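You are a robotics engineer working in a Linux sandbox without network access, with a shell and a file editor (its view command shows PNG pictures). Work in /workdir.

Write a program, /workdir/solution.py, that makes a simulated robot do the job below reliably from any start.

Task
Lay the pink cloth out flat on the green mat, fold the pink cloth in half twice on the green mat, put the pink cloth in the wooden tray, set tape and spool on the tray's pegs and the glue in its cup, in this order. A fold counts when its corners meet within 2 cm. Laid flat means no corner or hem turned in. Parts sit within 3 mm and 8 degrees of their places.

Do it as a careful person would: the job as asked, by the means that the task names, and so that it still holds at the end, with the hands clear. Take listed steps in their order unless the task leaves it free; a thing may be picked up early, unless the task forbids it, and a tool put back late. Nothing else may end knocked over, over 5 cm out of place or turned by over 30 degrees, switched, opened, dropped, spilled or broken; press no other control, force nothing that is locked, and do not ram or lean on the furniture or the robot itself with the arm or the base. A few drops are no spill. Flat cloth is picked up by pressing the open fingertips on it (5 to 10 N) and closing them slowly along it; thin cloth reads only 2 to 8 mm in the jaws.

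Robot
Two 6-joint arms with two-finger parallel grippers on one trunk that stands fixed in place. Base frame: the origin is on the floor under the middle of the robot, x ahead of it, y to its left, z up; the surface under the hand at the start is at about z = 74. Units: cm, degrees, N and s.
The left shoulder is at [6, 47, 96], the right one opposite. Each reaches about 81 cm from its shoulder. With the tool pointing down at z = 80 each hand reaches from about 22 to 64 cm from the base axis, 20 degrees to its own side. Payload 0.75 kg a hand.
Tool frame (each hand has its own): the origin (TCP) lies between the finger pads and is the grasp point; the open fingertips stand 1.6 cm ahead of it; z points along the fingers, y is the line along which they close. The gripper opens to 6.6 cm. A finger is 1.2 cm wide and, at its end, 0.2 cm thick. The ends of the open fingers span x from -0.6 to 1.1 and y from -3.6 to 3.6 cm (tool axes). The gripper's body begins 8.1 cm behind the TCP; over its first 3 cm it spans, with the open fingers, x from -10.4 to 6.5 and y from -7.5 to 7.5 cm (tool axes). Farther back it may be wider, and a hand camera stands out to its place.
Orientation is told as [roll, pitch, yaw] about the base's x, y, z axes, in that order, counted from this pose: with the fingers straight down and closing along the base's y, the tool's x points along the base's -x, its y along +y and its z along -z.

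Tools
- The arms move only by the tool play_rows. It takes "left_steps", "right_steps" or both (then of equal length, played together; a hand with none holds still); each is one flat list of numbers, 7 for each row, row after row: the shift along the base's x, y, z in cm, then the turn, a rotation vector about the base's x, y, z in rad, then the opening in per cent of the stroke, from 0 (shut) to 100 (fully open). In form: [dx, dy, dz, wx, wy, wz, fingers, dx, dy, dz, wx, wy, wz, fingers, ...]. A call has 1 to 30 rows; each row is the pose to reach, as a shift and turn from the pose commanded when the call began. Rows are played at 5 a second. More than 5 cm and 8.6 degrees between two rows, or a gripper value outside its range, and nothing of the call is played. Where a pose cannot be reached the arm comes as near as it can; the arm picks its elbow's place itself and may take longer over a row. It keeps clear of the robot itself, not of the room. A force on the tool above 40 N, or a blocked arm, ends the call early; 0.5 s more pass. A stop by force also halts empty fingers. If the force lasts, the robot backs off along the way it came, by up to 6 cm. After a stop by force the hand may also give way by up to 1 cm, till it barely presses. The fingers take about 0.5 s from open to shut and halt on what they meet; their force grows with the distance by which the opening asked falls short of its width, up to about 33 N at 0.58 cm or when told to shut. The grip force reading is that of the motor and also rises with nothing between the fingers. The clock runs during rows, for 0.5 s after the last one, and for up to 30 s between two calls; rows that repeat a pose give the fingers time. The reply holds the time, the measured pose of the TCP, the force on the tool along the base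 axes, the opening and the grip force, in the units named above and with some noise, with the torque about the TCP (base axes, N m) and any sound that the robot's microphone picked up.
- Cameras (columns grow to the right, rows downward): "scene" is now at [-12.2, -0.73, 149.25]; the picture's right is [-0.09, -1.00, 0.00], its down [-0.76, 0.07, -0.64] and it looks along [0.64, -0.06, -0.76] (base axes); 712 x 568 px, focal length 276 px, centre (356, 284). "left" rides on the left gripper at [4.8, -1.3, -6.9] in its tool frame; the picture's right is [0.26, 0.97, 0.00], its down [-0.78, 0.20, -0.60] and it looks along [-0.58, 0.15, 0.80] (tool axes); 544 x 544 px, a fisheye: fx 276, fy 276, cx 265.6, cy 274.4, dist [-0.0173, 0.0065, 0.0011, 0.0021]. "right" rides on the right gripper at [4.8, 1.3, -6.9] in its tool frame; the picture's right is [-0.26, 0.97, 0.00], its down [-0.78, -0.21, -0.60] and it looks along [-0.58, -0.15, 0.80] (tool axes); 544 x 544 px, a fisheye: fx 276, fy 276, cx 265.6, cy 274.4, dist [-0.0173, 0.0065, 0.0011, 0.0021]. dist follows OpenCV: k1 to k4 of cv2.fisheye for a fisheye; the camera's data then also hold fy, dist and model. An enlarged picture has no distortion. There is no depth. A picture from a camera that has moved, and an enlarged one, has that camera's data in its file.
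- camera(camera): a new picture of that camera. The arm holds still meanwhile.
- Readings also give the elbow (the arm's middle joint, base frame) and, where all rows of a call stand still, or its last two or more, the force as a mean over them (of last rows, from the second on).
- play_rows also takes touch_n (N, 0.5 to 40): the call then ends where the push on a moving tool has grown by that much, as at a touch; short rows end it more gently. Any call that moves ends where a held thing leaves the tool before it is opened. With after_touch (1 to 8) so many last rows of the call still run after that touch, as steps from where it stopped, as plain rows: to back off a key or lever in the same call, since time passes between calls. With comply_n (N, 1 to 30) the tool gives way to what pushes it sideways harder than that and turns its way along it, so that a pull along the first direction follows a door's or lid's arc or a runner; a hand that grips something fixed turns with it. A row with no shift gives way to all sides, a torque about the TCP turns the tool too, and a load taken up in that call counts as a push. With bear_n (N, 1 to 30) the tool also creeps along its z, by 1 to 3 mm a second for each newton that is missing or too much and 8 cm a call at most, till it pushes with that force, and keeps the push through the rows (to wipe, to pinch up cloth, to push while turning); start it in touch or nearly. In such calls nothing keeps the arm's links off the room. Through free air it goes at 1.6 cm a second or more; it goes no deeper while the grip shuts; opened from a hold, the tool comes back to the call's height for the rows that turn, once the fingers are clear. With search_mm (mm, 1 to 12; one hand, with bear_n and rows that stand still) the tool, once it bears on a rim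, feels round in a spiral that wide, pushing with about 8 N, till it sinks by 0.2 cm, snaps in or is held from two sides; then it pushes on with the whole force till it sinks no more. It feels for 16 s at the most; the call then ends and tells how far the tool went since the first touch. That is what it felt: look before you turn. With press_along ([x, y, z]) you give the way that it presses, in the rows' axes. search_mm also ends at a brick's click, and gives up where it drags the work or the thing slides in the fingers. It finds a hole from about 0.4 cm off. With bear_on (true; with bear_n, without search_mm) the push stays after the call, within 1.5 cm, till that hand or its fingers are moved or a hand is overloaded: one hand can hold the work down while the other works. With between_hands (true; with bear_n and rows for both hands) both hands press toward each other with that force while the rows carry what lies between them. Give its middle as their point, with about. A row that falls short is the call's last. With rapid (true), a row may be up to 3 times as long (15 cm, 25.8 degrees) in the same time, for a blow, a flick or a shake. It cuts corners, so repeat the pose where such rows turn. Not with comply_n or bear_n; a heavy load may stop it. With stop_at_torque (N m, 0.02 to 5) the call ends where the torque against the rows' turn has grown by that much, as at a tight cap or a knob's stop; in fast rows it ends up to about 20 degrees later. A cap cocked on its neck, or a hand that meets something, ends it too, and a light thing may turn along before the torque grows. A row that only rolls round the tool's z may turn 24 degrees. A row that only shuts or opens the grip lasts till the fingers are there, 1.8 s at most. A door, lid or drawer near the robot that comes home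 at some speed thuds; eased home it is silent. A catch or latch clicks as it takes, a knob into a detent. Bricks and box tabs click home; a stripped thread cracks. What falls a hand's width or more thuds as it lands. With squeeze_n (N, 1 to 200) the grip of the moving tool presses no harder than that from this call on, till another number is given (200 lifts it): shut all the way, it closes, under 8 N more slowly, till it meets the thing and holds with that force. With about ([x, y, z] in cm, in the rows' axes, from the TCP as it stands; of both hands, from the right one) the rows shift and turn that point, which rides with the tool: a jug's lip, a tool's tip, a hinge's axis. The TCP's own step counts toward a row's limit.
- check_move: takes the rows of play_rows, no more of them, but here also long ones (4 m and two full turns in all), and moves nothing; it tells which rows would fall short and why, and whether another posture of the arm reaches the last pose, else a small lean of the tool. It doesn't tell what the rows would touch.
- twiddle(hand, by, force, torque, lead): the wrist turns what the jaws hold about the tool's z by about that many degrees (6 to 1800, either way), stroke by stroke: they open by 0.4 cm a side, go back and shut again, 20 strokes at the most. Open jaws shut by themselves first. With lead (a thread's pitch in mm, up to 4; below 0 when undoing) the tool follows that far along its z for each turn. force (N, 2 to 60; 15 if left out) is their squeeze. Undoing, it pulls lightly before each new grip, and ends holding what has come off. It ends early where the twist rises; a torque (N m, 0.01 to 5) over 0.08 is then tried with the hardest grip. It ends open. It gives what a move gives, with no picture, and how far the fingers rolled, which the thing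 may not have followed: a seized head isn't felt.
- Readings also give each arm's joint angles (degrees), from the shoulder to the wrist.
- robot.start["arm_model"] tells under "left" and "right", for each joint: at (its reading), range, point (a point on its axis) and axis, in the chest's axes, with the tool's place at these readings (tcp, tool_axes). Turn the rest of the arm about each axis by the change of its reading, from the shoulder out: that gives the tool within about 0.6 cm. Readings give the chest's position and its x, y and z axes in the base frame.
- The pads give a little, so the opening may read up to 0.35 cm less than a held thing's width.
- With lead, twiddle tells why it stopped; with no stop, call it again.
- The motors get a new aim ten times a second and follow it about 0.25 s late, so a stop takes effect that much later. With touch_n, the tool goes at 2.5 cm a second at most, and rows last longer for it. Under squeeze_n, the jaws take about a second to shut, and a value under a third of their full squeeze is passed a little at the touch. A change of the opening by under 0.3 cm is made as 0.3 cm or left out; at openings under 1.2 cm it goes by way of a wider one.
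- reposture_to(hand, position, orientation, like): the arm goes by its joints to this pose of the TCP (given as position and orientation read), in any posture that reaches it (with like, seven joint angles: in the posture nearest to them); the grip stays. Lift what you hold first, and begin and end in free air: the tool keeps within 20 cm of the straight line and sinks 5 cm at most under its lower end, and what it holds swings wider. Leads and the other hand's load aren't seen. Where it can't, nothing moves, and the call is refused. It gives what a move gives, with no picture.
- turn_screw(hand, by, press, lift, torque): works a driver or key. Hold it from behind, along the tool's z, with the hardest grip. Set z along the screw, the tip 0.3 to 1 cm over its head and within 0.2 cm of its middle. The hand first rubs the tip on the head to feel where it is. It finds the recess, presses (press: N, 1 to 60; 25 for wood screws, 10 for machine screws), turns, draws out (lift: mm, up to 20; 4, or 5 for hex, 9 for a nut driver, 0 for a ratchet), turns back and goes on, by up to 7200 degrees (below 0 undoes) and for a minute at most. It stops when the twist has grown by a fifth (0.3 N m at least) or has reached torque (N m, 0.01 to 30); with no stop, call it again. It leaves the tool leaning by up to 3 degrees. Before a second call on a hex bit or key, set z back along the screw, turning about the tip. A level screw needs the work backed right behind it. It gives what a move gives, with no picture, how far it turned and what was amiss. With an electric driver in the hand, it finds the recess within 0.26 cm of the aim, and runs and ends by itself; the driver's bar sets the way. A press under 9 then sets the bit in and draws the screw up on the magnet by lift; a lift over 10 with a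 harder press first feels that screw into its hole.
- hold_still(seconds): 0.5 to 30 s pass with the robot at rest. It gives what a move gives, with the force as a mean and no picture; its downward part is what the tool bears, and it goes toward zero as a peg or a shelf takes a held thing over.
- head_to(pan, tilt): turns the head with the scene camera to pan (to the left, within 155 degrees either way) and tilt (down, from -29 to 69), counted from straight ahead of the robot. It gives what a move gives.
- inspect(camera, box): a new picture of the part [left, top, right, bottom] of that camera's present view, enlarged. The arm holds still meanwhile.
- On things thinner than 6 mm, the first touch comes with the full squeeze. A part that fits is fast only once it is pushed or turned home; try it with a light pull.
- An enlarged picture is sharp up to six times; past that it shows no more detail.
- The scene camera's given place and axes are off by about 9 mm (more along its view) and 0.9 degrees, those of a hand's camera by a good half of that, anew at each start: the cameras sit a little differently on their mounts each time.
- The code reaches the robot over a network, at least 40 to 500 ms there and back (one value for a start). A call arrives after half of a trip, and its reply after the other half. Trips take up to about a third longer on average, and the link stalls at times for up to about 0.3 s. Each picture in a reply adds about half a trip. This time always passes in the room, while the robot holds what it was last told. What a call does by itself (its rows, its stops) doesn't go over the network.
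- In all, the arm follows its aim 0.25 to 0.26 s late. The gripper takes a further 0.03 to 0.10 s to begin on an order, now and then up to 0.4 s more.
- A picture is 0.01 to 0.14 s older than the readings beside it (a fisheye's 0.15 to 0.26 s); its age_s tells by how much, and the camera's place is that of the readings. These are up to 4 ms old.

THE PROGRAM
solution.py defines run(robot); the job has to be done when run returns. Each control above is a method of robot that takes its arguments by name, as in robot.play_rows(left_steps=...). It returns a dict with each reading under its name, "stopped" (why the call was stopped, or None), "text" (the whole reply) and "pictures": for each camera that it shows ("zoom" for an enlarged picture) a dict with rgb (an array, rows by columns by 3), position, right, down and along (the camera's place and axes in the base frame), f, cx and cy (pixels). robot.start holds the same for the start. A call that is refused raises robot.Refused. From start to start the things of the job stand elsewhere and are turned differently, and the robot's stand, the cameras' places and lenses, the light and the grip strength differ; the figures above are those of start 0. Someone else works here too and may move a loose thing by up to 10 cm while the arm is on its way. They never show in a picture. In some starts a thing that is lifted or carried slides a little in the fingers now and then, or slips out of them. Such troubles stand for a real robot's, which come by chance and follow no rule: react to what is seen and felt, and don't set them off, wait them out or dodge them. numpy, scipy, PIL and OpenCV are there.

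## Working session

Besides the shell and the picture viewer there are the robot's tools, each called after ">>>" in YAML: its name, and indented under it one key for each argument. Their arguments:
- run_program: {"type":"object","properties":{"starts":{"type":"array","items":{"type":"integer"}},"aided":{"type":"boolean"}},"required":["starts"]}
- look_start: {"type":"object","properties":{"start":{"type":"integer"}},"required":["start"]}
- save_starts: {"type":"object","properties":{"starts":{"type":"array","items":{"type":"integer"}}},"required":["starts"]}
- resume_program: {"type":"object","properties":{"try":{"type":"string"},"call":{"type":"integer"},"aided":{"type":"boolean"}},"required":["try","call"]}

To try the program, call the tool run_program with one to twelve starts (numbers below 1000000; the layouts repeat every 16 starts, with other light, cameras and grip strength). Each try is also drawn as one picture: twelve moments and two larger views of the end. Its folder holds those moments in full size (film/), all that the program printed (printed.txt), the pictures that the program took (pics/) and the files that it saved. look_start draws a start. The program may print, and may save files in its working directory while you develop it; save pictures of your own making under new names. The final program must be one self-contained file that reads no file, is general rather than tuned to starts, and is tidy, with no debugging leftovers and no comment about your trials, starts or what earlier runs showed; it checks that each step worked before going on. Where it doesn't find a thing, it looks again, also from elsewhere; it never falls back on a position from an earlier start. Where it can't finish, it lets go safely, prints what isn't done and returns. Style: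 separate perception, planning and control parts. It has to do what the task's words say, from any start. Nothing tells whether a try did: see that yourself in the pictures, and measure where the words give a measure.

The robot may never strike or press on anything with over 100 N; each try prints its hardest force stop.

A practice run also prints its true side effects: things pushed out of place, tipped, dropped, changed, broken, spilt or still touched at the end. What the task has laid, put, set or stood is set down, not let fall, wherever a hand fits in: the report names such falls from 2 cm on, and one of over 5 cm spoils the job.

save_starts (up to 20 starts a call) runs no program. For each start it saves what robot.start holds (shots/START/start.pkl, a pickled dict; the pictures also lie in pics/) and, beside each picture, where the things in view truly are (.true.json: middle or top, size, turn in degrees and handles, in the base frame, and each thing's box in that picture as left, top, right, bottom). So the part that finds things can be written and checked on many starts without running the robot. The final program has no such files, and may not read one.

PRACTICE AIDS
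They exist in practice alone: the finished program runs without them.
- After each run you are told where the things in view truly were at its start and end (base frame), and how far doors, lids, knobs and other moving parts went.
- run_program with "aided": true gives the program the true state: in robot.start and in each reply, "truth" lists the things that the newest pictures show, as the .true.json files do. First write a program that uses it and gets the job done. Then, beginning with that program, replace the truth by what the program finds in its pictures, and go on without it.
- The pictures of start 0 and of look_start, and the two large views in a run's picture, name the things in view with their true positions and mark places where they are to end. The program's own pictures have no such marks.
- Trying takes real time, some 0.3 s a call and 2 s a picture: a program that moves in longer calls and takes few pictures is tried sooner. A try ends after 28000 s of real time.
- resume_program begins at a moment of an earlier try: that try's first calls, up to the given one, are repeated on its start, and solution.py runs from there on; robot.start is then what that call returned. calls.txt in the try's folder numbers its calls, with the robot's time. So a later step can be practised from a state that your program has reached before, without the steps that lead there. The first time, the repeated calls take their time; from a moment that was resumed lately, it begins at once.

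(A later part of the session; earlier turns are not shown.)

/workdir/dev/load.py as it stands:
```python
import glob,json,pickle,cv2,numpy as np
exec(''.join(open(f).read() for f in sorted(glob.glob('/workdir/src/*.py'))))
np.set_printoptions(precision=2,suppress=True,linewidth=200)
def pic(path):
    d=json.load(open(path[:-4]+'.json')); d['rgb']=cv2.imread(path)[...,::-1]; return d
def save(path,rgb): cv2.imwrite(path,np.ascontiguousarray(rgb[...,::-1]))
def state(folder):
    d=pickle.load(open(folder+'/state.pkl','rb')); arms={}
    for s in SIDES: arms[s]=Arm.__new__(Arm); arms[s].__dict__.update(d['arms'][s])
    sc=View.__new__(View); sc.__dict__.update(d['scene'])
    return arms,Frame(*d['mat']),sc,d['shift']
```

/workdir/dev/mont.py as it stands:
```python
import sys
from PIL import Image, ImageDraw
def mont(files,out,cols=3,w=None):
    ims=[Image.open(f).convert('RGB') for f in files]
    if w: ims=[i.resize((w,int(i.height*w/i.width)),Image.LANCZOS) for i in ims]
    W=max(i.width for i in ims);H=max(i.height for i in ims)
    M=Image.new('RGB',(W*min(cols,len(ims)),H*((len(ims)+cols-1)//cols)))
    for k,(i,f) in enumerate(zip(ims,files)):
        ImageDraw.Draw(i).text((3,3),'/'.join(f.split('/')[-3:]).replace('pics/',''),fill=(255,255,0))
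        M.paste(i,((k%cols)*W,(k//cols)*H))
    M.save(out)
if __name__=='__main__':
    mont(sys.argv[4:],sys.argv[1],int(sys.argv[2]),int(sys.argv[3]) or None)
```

```bash
cd /workdir; cat src/30_part_vision.py src/55_part_plan.py; cat dev/f1.py dev/t7.py dev/hooks.py dev/harness.py dev/build.sh
```

```text
# ======================================================================== perception: tray and parts

TRAY_Z = 74.5                    # its floor, and the plate with the pegs and the cup
TRAY_RIM_Z = 76.6
TRAY_HALF = 12.5                 # the tray's frame lies in the middle of its box
TRAY_NEAR = -21.5
UPRIGHT = (0.4, 0.4, 0.01, 0.001, 0.001)     # how a standing part may differ from its guess


class Part(NamedTuple):
    """A round part. Rings are (radius, height over the foot); those on top are seen whole."""
    name: str
    radius: float
    height: float
    colour: tuple
    painted: tuple               # rings that show the colour
    bare: tuple                  # rings that do not
    rims: tuple                  # rings that show as edges
    flank: tuple                 # radius and heights of the side whose outline shows
    grip: float                  # height of the fingertips over the foot
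    squeeze: float
    seat: tuple                  # its place in the tray's frame
    lip: float                   # height of its peg or cup


PARTS = (
    Part("tape", 2.7, 1.6, ((48, 74), 70, 28), ((1.8, 1.6), (2.3, 1.6)), ((1.0, 1.6), (3.3, 1.6)),
         ((1.33, 1.6), (2.7, 1.6), (2.7, 0.0)), (2.7, 0.3, 1.3), 0.35, 20.0, (-17.3, 8.2), 1.85),
    Part("spool", 1.9, 4.0, ((3, 14), 115, 25), ((1.75, 0.6), (1.75, 1.3), (1.75, 2.0)), ((1.3, 4.0), (2.7, 0.0)),
         ((0.52, 4.0), (1.9, 4.0), (1.9, 0.0), (1.75, 0.25)), (1.75, 0.5, 2.8), 0.6, 40.0, (-17.32, 0.0), 3.0),
    Part("glue", 1.7, 9.4, ((104, 122), 110, 35), ((1.7, 2.7), (1.7, 3.4), (1.7, 4.1)), ((1.7, 1.2), (1.7, 5.5)),
         ((1.7, 0.05), (1.7, 2.2), (1.7, 4.6), (0.95, 6.5), (0.22, 9.4)), (1.7, 0.4, 5.6), 3.0, 18.0, (-17.3, -8.0), 1.9),
)


def nearest_edges(view, image, points, ways, reach):
    """Across each model edge, the picture's strongest edge within reach: its pixel, normal and clarity."""
    pixels = view.pixels(points)
    ways = view.pixels(points + 0.01 * ways) - pixels
    normals = ways[:, ::-1] * [1, -1] / np.maximum(np.linalg.norm(ways, axis=1, keepdims=True), 1e-9)
    steps = np.arange(-reach - 1.0, reach + 1.1, 0.25)
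    lines = (pixels[:, None] + steps[:, None] * normals[:, None]).astype(np.float32)
    profiles = cv2.remap(image, lines[..., 0], lines[..., 1], cv2.INTER_CUBIC, borderMode=cv2.BORDER_REPLICATE)
    contrast = np.linalg.norm(profiles[:, 8:] - profiles[:, :-8], axis=2)
    best = (np.sqrt(contrast) * np.exp(-0.3 * (steps[4:-4] / reach) ** 2)).argmax(1)
    clarity = np.clip(contrast.max(1) / (profiles.mean((1, 2)) + 30.0) / 0.15 - 0.3, 0.0, 1.0)
    return pixels + steps[4:-4][best, None] * normals, normals, clarity * view.shows(points)


def fit_edges(view, edges, start, spread, reaches):
    """Moves a model until its edges lie on the picture's.

    edges(x) gives points on the model's edges and the edges' directions. spread is how far each
    parameter is expected to be from start. Returns the parameters and the share of points that fit.
    """
    image = cv2.GaussianBlur(view.rgb.astype(np.float32), (0, 0), 0.8)
    x = np.array(start, float)
    for reach in reaches:
        targets, normals, weights = nearest_edges(view, image, *edges(x), reach)

        def misfit(x):
            miss = ((view.pixels(edges(x)[0]) - targets) * normals).sum(1) * 3.0 / reach
            return np.r_[weights * np.sign(miss) * np.sqrt(np.log1p(miss ** 2)), (x - start) / spread]

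        x = least_squares(misfit, x, x_scale=spread, max_nfev=12).x
    points, ways = edges(x)
    targets, _, weights = nearest_edges(view, image, points, ways, 9)
    fitting = (np.linalg.norm(view.pixels(points) - targets, axis=1) < 2.2) & (weights > 0.2)
    return x, fitting.sum() / max(view.shows(points).sum(), 0.4 * len(points))


def segment(a, b, count):
    return np.linspace(a, b, count), np.tile(unit(np.subtract(b, a)), (count, 1))


def joined(pieces):
    return tuple(np.concatenate(column, -2) for column in zip(*pieces))


def fit_tray(view, tray):
    """The tray's frame from the edges of its plate, or None."""
    ends = [np.array([TRAY_NEAR, side * TRAY_HALF, TRAY_Z]) for side in (1, -1)]
    points, ways = joined([segment(*ends, 50)] + [segment(end, end + [8.0, 0.0, 0.0], 25) for end in ends])

    def edges(x):
        return points @ turn("z", x[2]).T + at(x, 0.0), ways @ turn("z", x[2]).T

    x, share = fit_edges(view, edges, np.r_[tray.origin, tray.yaw], np.array([1.0, 1.0, 2.0]), (14, 7, 3))
    return Frame(x[:2], x[2]) if share > 0.55 else None


def find_tray(view, centre):
    top = TopView(view, centre, 40.0, TRAY_Z, 0.15)
    contour = largest_contour(cv2.morphologyEx(colour_mask(top.rgb, (13, 28), 50, 70), cv2.MORPH_OPEN, disc(5)))
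    if contour is None or cv2.contourArea(contour) * top.cell ** 2 < 200.0:
        return None
    edge = top.to_base(contour[:, 0]).astype(np.float32)
    box = cv2.boxPoints(cv2.minAreaRect(edge))
    axes = Frame(np.zeros(2), wrap(bearing(box[1] - box[0]), 90.0))
    local = axes.to_local(edge)
    left = local[:, 1].max()
    near = np.percentile(local[local[:, 0] < local[:, 0].min() + 4.0, 0], 30)
    rough = Frame(axes.to_base([near - TRAY_NEAR, left - TRAY_HALF]), axes.yaw)
    return fit_tray(view, fit_tray(view, rough) or rough)


def rings_seen(part, rings, eye, count):
    """Points and directions on what an eye sees of these rings; eye is taken from the part's foot."""
    facing = np.arctan2(eye[..., 1], eye[..., 0])[..., None]
    distance = np.maximum(np.hypot(eye[..., 0], eye[..., 1]), 1e-6)[..., None]
    pieces = []
    for radius, z in rings:
        half = 3.05 if z == part.height else 0.9 * np.arccos(np.minimum(radius / distance, 0.95))
        angles = facing + half * np.linspace(-1.0, 1.0, count)
        out = np.stack([np.cos(angles), np.sin(angles), np.zeros_like(angles)], -1)
        pieces.append((radius * out + z * UP, np.cross(UP, out)))
    return joined(pieces)


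def colour_score(view, part, feet):
    """How well the part's colour shows where it would if the part stood at each of these feet, up to 1."""
    mask = colour_mask(view.rgb, *part.colour)

    def share(rings):
        return view.sample(mask, feet[:, None] + rings_seen(part, rings, view.p - feet, 7)[0]).mean(1)

    return share(part.painted) - 1.5 * share(part.bare)


def fit_part(view, part, foot, axes, spread):
    """The foot and the axis of a part from its edges, and the share of them that fit.

    The part may shift along the three axes and lean about the first two, by about spread (cm, rad).
    """
    aslant = norm((view.p - foot)[:2]) > part.radius + 1.2
    rims = [rim for rim in part.rims if aslant or rim[1] > part.height / 2]

    def pose(x):
        lean = turn_by(axes[:, :2] @ x[3:])
        return foot + axes @ x[:3] + part.grip * (UP - lean @ UP), lean

    def edges(x):
        place, lean = pose(x)
        eye = (view.p - place) @ lean
        radius, low, high = part.flank
        graze = math.degrees(math.acos(min(radius / norm(eye[:2]), 0.95)))
        sides = [radius * toward(bearing(eye) + way * graze) for way in (1, -1) if aslant]
        points, ways = joined([rings_seen(part, rims, eye, 24)] + [segment(at(s, low), at(s, high), 8) for s in sides])
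        return place + points @ lean.T, ways @ lean.T

    x, share = fit_edges(view, edges, np.zeros(5), np.array(spread), (12, 7, 4))
    place, lean = pose(x)
    return place, lean @ UP, share


def refit_part(view, part, expected):
    """The foot of an upright part that stands within a centimetre or so of this one, or None."""
    shifts = [np.zeros(3)] + [at(0.8 * toward(angle), 0.0) for angle in range(0, 360, 60)]
    fits = [fit_part(view, part, expected + shift, np.eye(3), UPRIGHT) for shift in shifts]
    foot, _, share = max(fits, key=lambda fit: fit[2])
    return foot if share > 0.35 and norm(foot - expected) < 1.8 else None


def find_part(view, part, centre, half, z=TABLE_Z):
    """The foot of a part that stands upright at this level within a square, or None."""
    steps = np.arange(-half, half, max(half / 80.0, 0.1))
    feet = np.array([[centre[0] + x, centre[1] + y, z] for x in steps for y in steps])
    scores = colour_score(view, part, feet)
    if scores.max() < 0.5:
        return None
    best = (scores > scores.max() - 0.12) & (np.linalg.norm(feet - feet[scores.argmax()], axis=1) < 1.5)
    foot, _, share = fit_part(view, part, feet[best].mean(0), np.eye(3), UPRIGHT)
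    return foot if share > 0.35 else None


# ======================================================================== planning: parts

class Room:
    """What stands about the mat, for telling how clear of it one arm's hand and its load stay."""
    DECK = (19.3, 83.6)          # the robot's own deck ends at this x, and is this high

    def __init__(self, arm, tray, standing, other_hand):
        self.arm, self.tray = arm, tray
        self.posts = [(foot, part.radius, foot[2] + part.height) for part, foot in standing.items()]
        self.posts += [(tray.to_base(part.seat), radius, TRAY_Z + part.lip) for part, radius in zip(PARTS, (1.2, 0.5, 2.3))]
        self.posts += [(arm.shoulder, 9.0, arm.shoulder[2]), (other_hand, 8.0, math.inf)]

    def clearance(self, points):
        z = points[:, 2]
        gaps = [np.maximum(np.linalg.norm(points[:, :2] - xy[:2], axis=1) - radius, z - top) for xy, radius, top in self.posts]
        gaps.append(np.maximum(np.abs(self.tray.to_local(points)).max(1) - TRAY_HALF, z - TRAY_RIM_Z))
        gaps.append(np.maximum(points[:, 0] - self.DECK[0], z - self.DECK[1]))
        return float(np.min(gaps))

    def hand_clearance(self, place, opening):
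        fingers = [(x * (0.65 + 0.28 * h), side * (opening / 2 + thick * min(0.25 + 0.38 * h, 2.6)), -h)
                   for h in (0.0, 1.2, 2.5, 4.0, 6.0, 8.0) for x in (-1, 0, 1) for side in (-1, 1) for thick in (0, 1)]
        body = [(x, y * half, -9.7) for x, half in ((-10.7, 3.0), (-7.0, 4.0), (-3.0, 7.5), (0.0, 7.5), (3.0, 7.5))
                for y in (-1.0, -0.5, 0.0, 0.5, 1.0)]
        camera = [(x, y, -7.5) for x in (4.0, 6.2) for y in (-3.0, 0.0, 3.0)]
        return self.clearance(place.p + np.array(fingers + body + camera) @ self.arm.rotation(place).T)

    def grasp(self, part, foot):
        """The grasp from above that stays clearest, is little tilted and needs little turning afterwards."""
        def merit(place):
            clearance = min(self.hand_clearance(place.moved(rise * UP), grasp_opening(part)) for rise in (0.0, 2.0, 4.0))
            return min(clearance, 1.3) - abs(place.tilt) / 60.0 - abs(place.heading - self.tray.yaw) / 200.0

        places = [Place(foot + part.grip * UP, heading, tilt) for heading in range(-105, 106, 15) for tilt in (0, -10, -20)]
        return max(places, key=merit)

    def route(self, part, start, end):
        """Places that take a held part round whatever stands between, staying low for as long as they can."""
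        def clearance(path):
            ring = np.array([at(part.radius * toward(a), z - part.grip) for a in range(0, 360, 30) for z in (0.0, part.height)])
            places = [Place(*(np.add(m, u * np.subtract(n, m)) for m, n in zip(a, b)))
                      for a, b in zip([start] + path, path) for u in np.linspace(0.1, 1.0, 10)]
            return min(min(self.clearance(place.p + ring), self.hand_clearance(place, 2 * part.radius)) for place in places)

        way, options = unit((end.p - start.p)[:2]), []
        for level, aside, back in itertools.product((0.0, 1.5, 7.0), (0.0, 4.0, -4.0, 8.0, -8.0), (5.5, 11.0)):
            via = end._replace(p=at(end.p[:2] - back * way + aside * way[::-1] * [-1, 1], end.p[2] + level))
            for rise in (start.p[2] + 1.3, via.p[2]):
                path = [start.at_height(rise), via._replace(heading=(start.heading + end.heading) / 2), end.moved(level * UP), end]
                options.append((clearance(path[:3]), path))
                if options[-1][0] > 0.8:
                    return path
        return max(options, key=lambda option: option[0])[1]


def grasp_opening(part):
    return min(2 * part.radius + 1.7, STROKE)
_LIMIT = 620
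_ZOOM = True
_HANDPICS = True
_INPICS = False
_VARY = dict(ARCH_BERTH=(5.5, 8.0), ARCH_INSET=(1.5, 2.4), ARCH_WIDTH=(3.4, 2.4), SKIM=(0.1, -0.15))
def run(robot):
    rig = Rig(robot)
    rig.calibrate()
    try:
        for tries in range(3):
            Spreader(rig, tries > 0).run()
            try:
                Folder(rig, 1.0).run()
            except Spoilt as t:
                print("starting over (not really)", t)
                ClothHands(rig).put_down()
                if "2 folds" not in str(t): continue
            Stower(rig).run(5.0)
            break
    except (SystemError, Spoilt, Trouble) as t:
        print("gave up cloth", repr(t))
        ClothHands(rig).put_down()
    if _S["t"] < _LIMIT:
        try: Setter(rig).run()
        except Trouble as t: print("gave up", t); rig.let_go_safely()
exec(open('/workdir/dev/mock.py').read())
import traceback,time
def G(g): return g and (g.side, "B%+d/%d" % (g.blade.roll, g.blade.heading) if g.blade else "P", g.stand.p[:2], round(g.stand.heading), round(g.stand.tilt), round(float(g.cost), 1))
for n in (0,3):
    m,rig=mock_rig(n); rig.scene=View(m.start['pictures']['scene'])
    print(rig.mat)
    sp=Spreader(rig,False); m.poly=square(sp.goal); sp.run(); sheet=Sheet(sp.look(),rig.mat); print(sheet.sides, sheet.flaw_as_open())
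    def attempt(f,*a):
        t=time.time(); m.t=0
        try: r=f(*a); print(f.__name__,'ok',round(m.t), '%.1fs'%(time.time()-t), m.worst); m.worst={}; return r
        except (Trouble,Spoilt) as t: print(f.__name__,'TROUBLE',t)
        except Exception: traceback.print_exc()
    rooms=lambda: {s:rig.room(s) for s in SIDES}
    for c in ((47,-2),(45,-10),(42,5),(50,8)):
      for ang in (0,20,40,-20,-40):
        m.poly=(np.array(square((0,0)))@turn('z',ang)[:2,:2].T+c).tolist(); o=sp.look(); g=end_grips(rooms(),o); print(c,ang,g and [G(x) for x in g])
    m.poly=square(sp.goal); o=sp.look()
    attempt(sp.lay_from_end,o,end_grips(rooms(),o))
    far=[plan_bite(rig.room(s),o,Nook(sheet.corners[k],np.array([-1.,0]),sheet.inwards[j])) for s,k,j in (('left',0,0),('right',3,2))]; print([G(x) for x in far])
    if all(far): attempt(sp.lay_from_end,o,far)
    m.poly=[[66,13],[47,12],[30,-11],[52,-8]]
    attempt(sp.find_diagonal,sp.look()); sp.clean=sp.clean or ["left"]; attempt(sp.find_end); sp.put_down()
    m.poly=square(sp.goal)
    f=Folder(rig,1.0)
    attempt(f.fold_once,sheet,0)
    m.poly=square((45.5,-5.5),8.75,17.5); strip=Sheet(f.look(),rig.mat); print(strip.flaw_as_folded(1))
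    attempt(f.turn_strip,strip,np.array([46.5,-3]))
    m.poly=square((46.5,-3),17.5,8.75); strip=Sheet(f.look(),rig.mat); print(strip.flaw_as_folded(1))
    attempt(f.fold_again,strip,0); f.check_layers=lambda *a: None; attempt(f.fold_again,strip,2)
    m.poly=square((45,-3),8.75); p=Sheet(f.look(),rig.mat); print(p.flaw_as_folded(2))
    s=Stower(rig); attempt(s.turn_packet,p); attempt(s.take_packet,p)
    attempt(s.draw_into,rig.tray); attempt(s.fetch,p.outline,rig.tray)
np.set_printoptions(precision=2, suppress=True, linewidth=250)
def _tc():
    t = _truth("pink cloth"); return t and np.array(t["own_corners"]) + at(_S.get("shift", np.zeros(2)), -74.3)
def _g(g): return (g.side, "B%+d/%d" % (g.blade.roll, g.blade.heading) if g.blade else "P", g.stand.p[:2], round(g.stand.heading), round(g.stand.tilt), round(float(g.cost), 1))
_wrap(ClothHands, "take", lambda r, w, o, grips, *a, **k: print("  take", [_g(g) for g in grips], "->", r, [w.rig.width(s) for s in SIDES]))
_wrap(Pair, "stretch", lambda r, p, most: print("   stretched %.1f -> %.1f" % (_S["span"], p.span)), lambda p, most: _S.update(span=p.span))
def _stage(w, *a, _n=""):
    if _S["t"] > globals().get("_LIMIT", 1e9) and _n in ("find_diagonal", "lay_from_end"): raise SystemError("time")
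    print("STAGE", _n, [w.rig.width(s) for s in SIDES])
for _c, _ns in ((Spreader, "find_diagonal trail find_end lay_from_end"), (Folder, "fold_once turn_strip take_crease_end turn_over"), (Stower, "take_packet draw_into fetch"), (Setter, "run")):
    for _n in _ns.split(): _wrap(_c, _n, None, lambda w, *a, _n=_n: _stage(w, _n=_n))
_wrap(globals(), "open_ends", lambda r, o, *a: print("   hems", [(round(wrap(bearing(h.second.xy - h.first.xy) - 90.0)), round(float(h.doubt), 1)) for h in find_hems(o)[:4]]))
def _shape(s): return "cover %.3f sides %s diag %s dents %s cham %s ext %.1f mid %s" % (s.cover, s.sides, s.diagonals, s.dents, s.chamfers, s.extent, s.corners.mean(0))
def _flat_after(r, w, s):
    c = _tc(); x = ""
    if c is not None:
        i = [int(np.argmin(np.linalg.norm(c[:, :2] - p, axis=1))) for p in s.corners]; c = c[i]; _S["order"] = i
        x = "TRUE open %s sides %s z %s err %s" % (_truth("pink cloth")["lies_open"], np.linalg.norm(c - np.roll(c, -1, 0), axis=1).round(1), c[:, 2].round(1), (s.corners - c[:, :2]).round(1).tolist())
    if s.cover > 0.6: print("  flat?", r, "flaw %.2f" % s.flaw_as_open(), _shape(s), x)
_wrap(Spreader, "is_flat", _flat_after)
def _fold_after(r, s, folds):
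    c = _tc(); x = ""
    if c is not None:
        c = c[_S.get("order", [0, 1, 2, 3])]; d = np.linalg.norm(c[:, None] - c, axis=2)
        x = "TRUE gap %.1f" % (np.sort(d, 1)[:, 1].max() if folds == 1 else d.max()) + " far-near L %s R %s" % ((c[0] - c[1]).round(1), (c[3] - c[2]).round(1)) + (" L-R %s" % ((c[0] + c[1] - c[2] - c[3]) / 2).round(1) if folds == 2 else "")
    print("  folded?", folds, "flaw %.2f rough %.2f" % (r, s.outline.roughness(s.corners + 2.5 * np.array([unit(s.corners.mean(0) - c) for c in s.corners]), 0.1)), _shape(s), x)
_wrap(Sheet, "flaw_as_folded", _fold_after)
def _zoom(w, *a):
    if not globals().get("_ZOOM"): return
    o = find_cloth(w.rig.table_view(np.array([47.0, -12.0]), (25.0, 45.0)), np.array([47.0, -12.0]), 36.0)
    if o: _save("zoom", w.rig.table_view(o.middle, np.ptp(o.points, axis=0) / 2 + 2.0, 1.0).rgb)
for _c, _n in ((Folder, "turn_over"),): _wrap(_c, _n, lambda r, w, *a: _zoom(w))
_wrap(Stower, "is_stowed", lambda r, w, *a: print("STOWED", r))
_PN = {'tape': 'narrow green tape roll', 'spool': 'copper wire spool', 'glue': 'small white glue bottle'}
def _show_part(view, part, foot, axis, text):
    t = _truth(_PN[part.name]); im = view.rgb.copy(); lean = Rotation.align_vectors([axis], [UP])[0].as_matrix()
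    for u in view.pixels(foot + rings_seen(part, part.rims, (view.p - foot) @ lean, 24)[0] @ lean.T): cv2.circle(im, u.round().astype(int).tolist(), 1, (255, 0, 255), -1)
    if _S.get("tray"):
        for u in view.pixels(np.array([at(_S["tray"].to_base(p), TRAY_Z) for p in [(TRAY_NEAR, y) for y in range(-12, 13)] + [(x, y) for x in range(-21, -12) for y in (-12.5, 12.5)]])): cv2.circle(im, u.round().astype(int).tolist(), 1, (0, 255, 255), -1)
    print("   fit", part.name, _save(part.name, im), text, "axis", np.degrees(axis[:2]), "local", _S.get("tray") and _S["tray"].to_local(foot) - part.seat, "z %.2f" % foot[2], "truth", t and (t["centre"], t["tilt"]))
_wrap(globals(), "fit_part", lambda r, view, part, foot, axes, spread: view.lens is not None and spread is not UPRIGHT and _show_part(view, part, r[0], r[1], "moved %s share %.2f" % (r[0] - foot, r[2])))
_wrap(globals(), "refit_part", lambda r, view, part, e: _show_part(view, part, e if r is None else r, UP, "refit %s" % (None if r is None else r - e)))
def _tray_after(r, view, tray):
    if r: _S["tray"] = r
    if view.lens is not None: print("   tray", r and (r.origin - tray.origin, round(r.yaw - tray.yaw, 2)))
_wrap(globals(), "fit_tray", _tray_after)
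_wrap(Rig, "survey", lambda r, w: print("SURVEY", w.tray, [(p.name, w.tray.to_local(f) - p.seat, _truth(_PN[p.name]) and (_truth(_PN[p.name])["centre"], _truth(_PN[p.name])["tilt"])) for p, f in w.standing.items()]))
_wrap(Room, "grasp", lambda r, room, part, foot: print("  grasp", part.name, r, "clear %.2f" % room.hand_clearance(r, grasp_opening(part))))
_wrap(Setter, "pick", lambda r, w, *a: print("  picked", w.rig.width("right"), r))
_wrap(Setter, "insert", lambda r, w, *a: print("  inserted", r))
_wrap(Rig, "sink", lambda r, rig, side, *a, **k: print("     sink", r, rig.tips(side) - rig.aim[side].p, rig.reply[side + "_wrist_force"], rig.width(side)))
def _hand_pic(rig, sides, name):
    if not globals().get("_HANDPICS"): return ""
    keep = _S.get("truth")
    names = [_save(name + "_" + s[0], cv2.resize(View(rig.robot.camera(camera=s)["pictures"][s]).rgb[130:490, 90:450], (300, 300), interpolation=cv2.INTER_AREA)) for s in sides]
    _S["truth"] = keep
    return names
def _st(rig, sides): return [(s[0], rig.tips(s), np.array(rig.reply[s + "_wrist_force"])) for s in sides]
import random as _random
_rnd = _random.Random(int(_START) + 1000)
def _vary(w, *a):
    if globals().get("_VARY"):
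        g = globals(); g.update({k: _rnd.choice(v) for k, v in _VARY.items()})
_wrap(ClothHands, "look", None, _vary)
def _low(rig, side):
    p, R = rig.pose(side); return (p + R @ TIPS - R[:, 1] * np.sign(R[2, 1]) * rig.width(side) / 2 - 0.6 * abs(R[2, 0]) * UP) - [0, 0, MAT_Z]
def _slide_in(self, strokes, width, _f=ClothHands.slide_in):
    rig = self.rig; follow = rig.follow; n = [0]
    def spy(*a, **k):
        r = follow(*a, **k); n[0] += 1
        if n[0] == 1: print("     mouth", _st(rig, strokes), [k.inward for k in strokes.values()], _hand_pic(rig, strokes, "mouth"))
        else: print("     slid", r and "stopped", [(s[0], _low(rig, s) - at(k.point(0.7), k.floor - MAT_Z), round(k.slant()), np.array(rig.reply[s + "_wrist_force"])) for s, k in strokes.items()])
        return r
    rig.follow = spy
    try: _f(self, strokes, width)
    finally: del rig.follow
    print("     vary", {k: globals()[k] for k in globals().get("_VARY", {})})
ClothHands.slide_in = _slide_in
_wrap(Rig, "shut", None, lambda rig, *sides: print("     atcorner", [(s[0], _low(rig, s), rig.tips(s) - rig.aim[s].p) for s in sides], _hand_pic(rig, sides, "in") if globals().get("_INPICS") else ""))
_wrap(Rig, "untangle", None, lambda rig, side: print("UNTANGLE", side, rig.reply[side + "_joint angles"], rig.tips(side)))
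_wrap(ClothHands, "scoop", lambda r, w, *a: print("  scooped", w.rig.width("right")))
def _clear_after(r, rig, paths, *a, **k):
    for s in paths:
        if not r and k.get("settle") and norm(rig.tips(s) - paths[s][-1].p) > 2.5: print("     SHORT", s, paths[s][-1].p, rig.tips(s), rig.reply[s + "_joint angles"])
    if "right" in paths and rig.tray is not None:
        room = rig.room("right"); room.posts = room.posts[:-2]
        c = min(room.hand_clearance(p, rig.opening["right"]) for p in paths["right"])
        if c < 0.3: print("     TIGHT %.1f" % c, [p.p for p in paths["right"]][-2:])
_wrap(Rig, "follow", _clear_after)
def _held(rig, text, save=False):
    if "order" not in _S: return
    v = rig.table_view(np.array([46.0, -4.0]), (21.0, 22.0), 14.0)
    c = _tc()
    if c is None: return
    c = c[_S["order"]]; tips = [rig.tips(s) - [0, 0, 74.3] for s in SIDES]
    strip = norm(tips[0] - tips[1]) < 22
    rel = [c[0] - tips[0], c[1] - tips[0]] if strip else [c[1] - tips[0], c[2] - tips[1]]
    far = [c[3], c[2]] if strip else [c[0], c[3]]
    print("  HELD", text, _save(text, v.rgb) if save else "", "corner-tips", *[r.round(1) for r in rel], "tips", *[t.round(1) for t in tips], "far", *[f.round(1) for f in far], [rig.width(s) for s in SIDES])
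_wrap(Folder, "overhangs", lambda r, w, *a: (print("  overhangs", r), _held(w.rig, "shut", True)))
_wrap(LeaningPair, "set_down", lambda r, p, goal, approach: len(approach) < 4 and (_held(p.rig, "down"), _zoom(p)))
_wrap(Outline, "depth", lambda r, o, xy: __import__("sys")._getframe(2).f_code.co_name == "check_layers" and print("  layers depth", r))
_wrap(LeaningPair, "set_down", None, lambda p, goal, approach: len(approach) < 4 and (_held(p.rig, "raised", True), print("   goal", goal, p.heading, p.span)))
_wrap(Stower, "turn_packet", None, lambda w, *a: _stage(w, _n="turn_packet"))


# ======================================================================== dev harness
import time as _time, pickle as _pickle, traceback as _tb, os as _os, glob as _glob
np.set_printoptions(precision=1, suppress=True, linewidth=250)
_log = open("log.txt", "a")
_T0 = _time.time()
_S = {"t": 0.0, "n": 0, "call": 0, "pic": 0}
_print = print
_START = _os.getcwd().split("start")[-1]
def print(*a):
    _log.write("[%d %.0fs] " % (_S["call"], _S["t"]) + " ".join("%.2f" % x if isinstance(x, float) else str(x) for x in a) + "\n"); _log.flush()
class _Robot:
    def __init__(s, r): s._r = r; s.start = r.start; s.Refused = r.Refused
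    def __getattr__(s, n):
        f = getattr(s._r, n)
        def g(**k):
            r = f(**k); _S["call"] += 1; _S["t"] = r.get("t", _S["t"])
            if r.get("stopped"): print("   STOP", r["stopped"])
            if n == "play_rows":
                x = [l for l in r["text"].split("\n") if not l.startswith(("left", "right", "chest", "head", "t:", "stop"))]
                if x: print("   TEXT", x)
            if r.get("pictures"):
                _S["truth"] = r.get("truth") or []
            return r
        return g
def _truth(name):
    x = [t for t in _S.get("truth", []) if t["name"] == name]
    return x[-1] if x else None
def _save(name, rgb):
    _S["n"] += 1; n = "d%03d_%s.jpg" % (_S["n"], name); cv2.imwrite(n, np.ascontiguousarray(rgb[..., ::-1]), [1, 88]); return n
def _wrap(owner, name, after=None, before=None):
    if not (name in owner if isinstance(owner, dict) else hasattr(owner, name)): return
    f = owner[name] if isinstance(owner, dict) else getattr(owner, name)
    def g(*a, **k):
        if before: before(*a, **k)
        r = f(*a, **k)
        if after: after(r, *a, **k)
        return r
    if isinstance(owner, dict): owner[name] = g
    else: setattr(owner, name, g)
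def _dump(rig, path="state.pkl"):
    _pickle.dump(dict(arms={s: a.__dict__ for s, a in rig.arms.items()}, mat=tuple(rig.mat), scene=rig.scene.__dict__, shift=_S.get("shift", 0), empty=getattr(rig, "empty", None), tray=rig.tray and tuple(rig.tray), standing={p.name: f for p, f in rig.standing.items()}), open(path, "wb"))
def _restore(robot, run):
    d = _pickle.load(open("/workdir/runs/%s_start%s/state.pkl" % (run, _START), "rb"))
    rig = Rig.__new__(Rig); rig.robot = robot; rig.reply = robot.hold_still(seconds=0.5); rig.arms = {}
    for s in SIDES:
        rig.arms[s] = Arm.__new__(Arm); rig.arms[s].__dict__.update(d["arms"][s])
    rig.mat = Frame(*d["mat"]); rig.scene = View.__new__(View); rig.scene.__dict__.update(d["scene"]); _S["shift"] = d["shift"]
    rig.tray = Frame(*d["tray"]) if d.get("tray") else Frame(rig.mat.to_base([7.0, -37.0]), rig.mat.yaw); rig.standing = {p: d["standing"][p.name] for p in PARTS if p.name in d.get("standing", {})}
    rig.empty = d.get("empty") or {s: 0.0 for s in SIDES}
    rig.lag = {s: np.zeros(6) for s in SIDES}; rig.opening = {s: rig.width(s) if rig.width(s) > 1.0 else 0.0 for s in SIDES}; rig.aim = {}
    for s in SIDES:
        rig.opening[s] = min(rig.opening[s], STROKE); p, R = rig.pose(s); rig.aim[s] = Place(p, bearing(R[:, 1]) - 90.0)
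    _S["rig"] = rig
    return rig
def _draw(o, view, centre, half):
    if half in (36.0, 30.0): return
    top = TopView(view, o.middle if o else centre, 27 if not o or o.area > 400 else 16, MAT_Z + .3, .12 if not o or o.area > 400 else .071)
    im = top.rgb.copy()
    if o:
        for c in o.corners():
            cv2.line(im, *[tuple(top.to_pixels(p).round().astype(int).tolist()) for p in (c.xy, c.xy + 1.5 * c.inward)], (0, 0, 255), 1)
    t = _truth("pink cloth")
    if t:
        for i, c in enumerate(t["own_corners"]):
            u = top.to_pixels(np.array(c[:2]) + _S.get("shift", 0)).round().astype(int).tolist(); cv2.circle(im, u, 4, (255, 255, 0), 1); cv2.putText(im, str(i), (u[0] + 5, u[1]), 0, .4, (255, 255, 0))
    name = _save("scene", im); _S["im"] = (top, im, name)
    print("  look", name, o and "cover %.2f" % (o.area / CLOTH ** 2), t and t["own_corners"], t and t["lies_open"])
_wrap(globals(), "find_cloth", lambda o, view, centre, half, *a, **k: _draw(o, view, centre, half))
def _mark(w, outline, places, opening, *a, **k):
    top, im, name = _S["im"]
    for p in places.values():
        for k in (1, -1): cv2.circle(im, top.to_pixels(p.p[:2] + k * toward(p.heading + 90.0) * opening / 2).round().astype(int).tolist(), 3, (0, 255, 255), -1)
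    cv2.imwrite(name, np.ascontiguousarray(im[..., ::-1]))
_wrap(ClothHands, "hover", None, _mark)
def _cal_after(r, rig):
    t = _truth("green mat"); _S["rig"] = rig
    if t: _S["shift"] = rig.mat.origin - t["top"][:2]
    print("calibrated", rig.mat, _S.get("shift"), [len(a.sightings) for a in rig.arms.values()], getattr(rig, "empty", None)); _dump(rig)
_wrap(Rig, "calibrate", _cal_after)
if _os.path.exists("/workdir/dev/hooks.py"): exec(open("/workdir/dev/hooks.py").read())
_run = run
def run(robot):
    try: _run(_Robot(robot))
    except Exception: print(_tb.format_exc()); _print("EXC", _tb.format_exc()[-200:])
    if "rig" in _S: _dump(_S["rig"])
    print("real time %.0f" % (_time.time() - _T0))
#!/bin/bash
cd /workdir; cat src/*.py dev/$1.py dev/harness.py > solution.py; python3 -m py_compile solution.py; python3 -m pyflakes solution.py 2>/dev/null | head
```

```bash
cd /workdir; cat dev/brief.py; cat dev/last.sh; cat dev/mock.py | head -80; ls runs | tail -20; ls runs/140_start13; cat runs/140_start13/printed.txt | tail
```

```text
import sys,re
for d in sys.argv[1:]:
    out=[]
    for l in open(d+'/log.txt'):
        l=l.strip()
        m=re.match(r'\[(\d+) (\d+)s\]\s+(.*)',l)
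        if not m:
            if 'Error' in l: out.append('<'+l[:60]+'>')
            continue
        c,t,x=m.groups()
        if x.startswith('look'):
            p=x.split(); last=f"{p[1][1:4]}:{p[3] if len(p)>3 else ''}"
            if '-q' not in sys.argv: out.append(last)
        elif x.startswith('take'):
            out.append(''.join(a.upper()+b.lower() for a,b in re.findall(r"\('(.)\w+', '(.)",x))+('+' if '-> True' in x else '-'+x[x.rfind('['):].replace(' ','')))
        elif x.startswith('STAGE'):
            n=x.split()[1]; out.append((f"\n  [{c} {t}s] " if n in('find_diagonal','lay_from_end','fold_once','take_packet','run') else '')+{'find_diagonal':'HEAP','lay_from_end':'END','take_open_corners':'arch','take_crease_end':'crease','turn_over':'flip','turn_strip':'rot','run':'PARTS'}.get(n,n))
        elif x.startswith('flat?'): g=re.search(r'TRUE.*sides \[([^\]]*)\]',x); out.append('FLAT='+x.split()[3]+x.split()[1][0]+(g and '(%.1f)'%min(map(float,g.group(1).split())) or ''))
        elif x.startswith('folded?'): g=re.search(r'gap ([\d.]+)',x); out.append('F%s=%s(%s)'%(x.split()[1],x.split()[3],g and g.group(1)))
        elif x.startswith(('UNTANGLE','SHORT','STOP','spreading','start','stow','sett','gave','folding','STOWED')): out.append('<'+(x.replace('stopped in row ','r').replace('the force on the tool ','')[:44])+'>')
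        elif x.startswith('inserted'): out.append('ins'+x.split()[1][0])
        elif x.startswith('real'): out.append(f'end {t}s')
    print('==',d,' '.join(out))
#!/bin/bash
# usage: last.sh N [cols] [width] [pattern]  - logs of the last N runs and a montage of their pictures
cd /workdir; date +%H:%M; n=${1:-1}; rs=$(ls -d runs/* | tail -$n)
for r in $rs; do echo "== $r"; grep -v "   pull \[" $r/log.txt | cut -c1-${W:-250}; done
rm -f /tmp/m.png; f=""; for r in $rs; do f="$f $(ls $r/d*${4:-}*.jpg 2>/dev/null)"; done
python3 dev/mont.py /tmp/m.png ${2:-4} ${3:-400} $f
exec(open('/workdir/dev/load.py').read())
class Mock:
    """Perfect arms and a flat polygon for cloth."""
    class Refused(Exception): pass
    def __init__(s, n):
        s.start=pickle.load(open(f'/workdir/shots/{n}/start.pkl','rb')); s.arms={h:Arm(h,s.start) for h in SIDES}
        s.pose={h:s.arms[h].read_pose(s.start) for h in SIDES}; s.w={h:6.6 for h in SIDES}; s.t=0; s.poly=None; s.worst={}; s.taut=29
    def reply(s):
        r={'stopped':None,'t':s.t,'text':''}
        for h in SIDES:
            p,R=s.pose[h]; r[h+'_position']=p; r[h+'_orientation']=Rotation.from_matrix(R@TOOL_DOWN).as_euler('xyz',degrees=True); r[h+'_width']=max(s.w[h],0.2); r[h+'_wrist_force']=[0,0,0]; r[h+'_joint angles']=[0,0,0,0,0,90,0]
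        return r
    def hold_still(s,seconds): return s.reply()
    def play_rows(s,left_steps=None,right_steps=None,bear_n=None,press_along=None,**k):
        for h,rows in (('left',left_steps),('right',right_steps)):
            if rows is None: continue
            rows=np.reshape(rows,(-1,7)); assert len(rows)<=30; p0,R0=s.pose[h]; a=s.arms[h]
            for r in rows:
                p,R=p0+r[:3],turn_by(r[3:6])@R0; assert norm(p-s.pose[h][0])<=5 and norm(turn_vector(R@s.pose[h][1].T))<=np.radians(8.6) and 0<=r[6]<=100
                q=a.inverse(p,R); miss=norm(a.forward(q)[0]-p); q=np.degrees(q)
                if miss>0.5 or abs(q[4])>120 or q[4]<3 or abs(q[3])>100 or q[1]<-20 or q[1]>100: s.worst[(h,*np.round(p/5)*5)]=(round(miss,1),q.round())
                s.pose[h]=(p,R); s.w[h]=r[6]*.066
            if press_along is not None and press_along[1]:
                d=norm(s.pose['left'][0]-s.pose['right'][0]); s.pose[h]=(s.pose[h][0]+np.array(press_along)*np.clip(s.taut-d,0,4.5),s.pose[h][1])
        s.t+=len(left_steps or right_steps)/7*.2+.7
        return s.reply()
    def render(s,d):
        v=View(d); h,w=v.rgb.shape[:2]; g=v.on_level(np.mgrid[:w,:h].T,CLOTH_Z)
        m=cv2.fillPoly(np.zeros((1200,2000),np.uint8),[((np.array(s.poly)+[0,100])*10).round().astype(int)[:,::-1]],1)
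        m=cv2.remap(m,(g[...,1]*10+1000).astype(np.float32),(g[...,0]*10).astype(np.float32),0)
        return dict(d,rgb=np.where(m[...,None]>0,[240,120,150],[90,90,90]).astype(np.uint8))
    def camera(s,camera):
        d=dict(s.start['pictures'][camera])
        if camera!='scene':
            a=s.arms[camera]; p,R=s.pose[camera]; C=R@a.mount_R; d.update(position=p+R@a.mount_p,right=C[:,0],down=C[:,1],along=C[:,2])
        return {'pictures':{camera:s.render(d)}}
    def inspect(s,camera,box): return {'pictures':{'zoom':s.camera(camera)['pictures'][camera]}}
def mock_rig(n):
    m=Mock(n); rig=Rig(m); rig.mat=find_mat(rig.scene); rig.tray=Frame(rig.mat.to_base([7,-37]),rig.mat.yaw); rig.standing={p:at(rig.mat.to_base([-19,y]),74) for p,y in zip(PARTS,(-30,-37,-45))}; rig.survey=lambda: None; rig.park(*SIDES); return m,rig
def square(c,h=17.5,hy=None): return [[c[0]+i*h,c[1]+j*(hy or h)] for i,j in ((1,1),(-1,1),(-1,-1),(1,-1))]
121_start13
122_start13
123_start13
124_start13
125_start13
126_start13
127_start13
128_start13
129_start13
130_start8
131_start13
132_start8
133_start13
134_start13
135_start13
136_start13
137_start13
138_start13
139_start13
140_start13
calls.txt
d001_scene.jpg
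d002_start.jpg
d003_took.jpg
d004_arc.jpg
d005_over.jpg
d006_low.jpg
d007_done.jpg
d008_scene.jpg
film
film.png
log.txt
pics
printed.txt
solution.py
state.pkl
```

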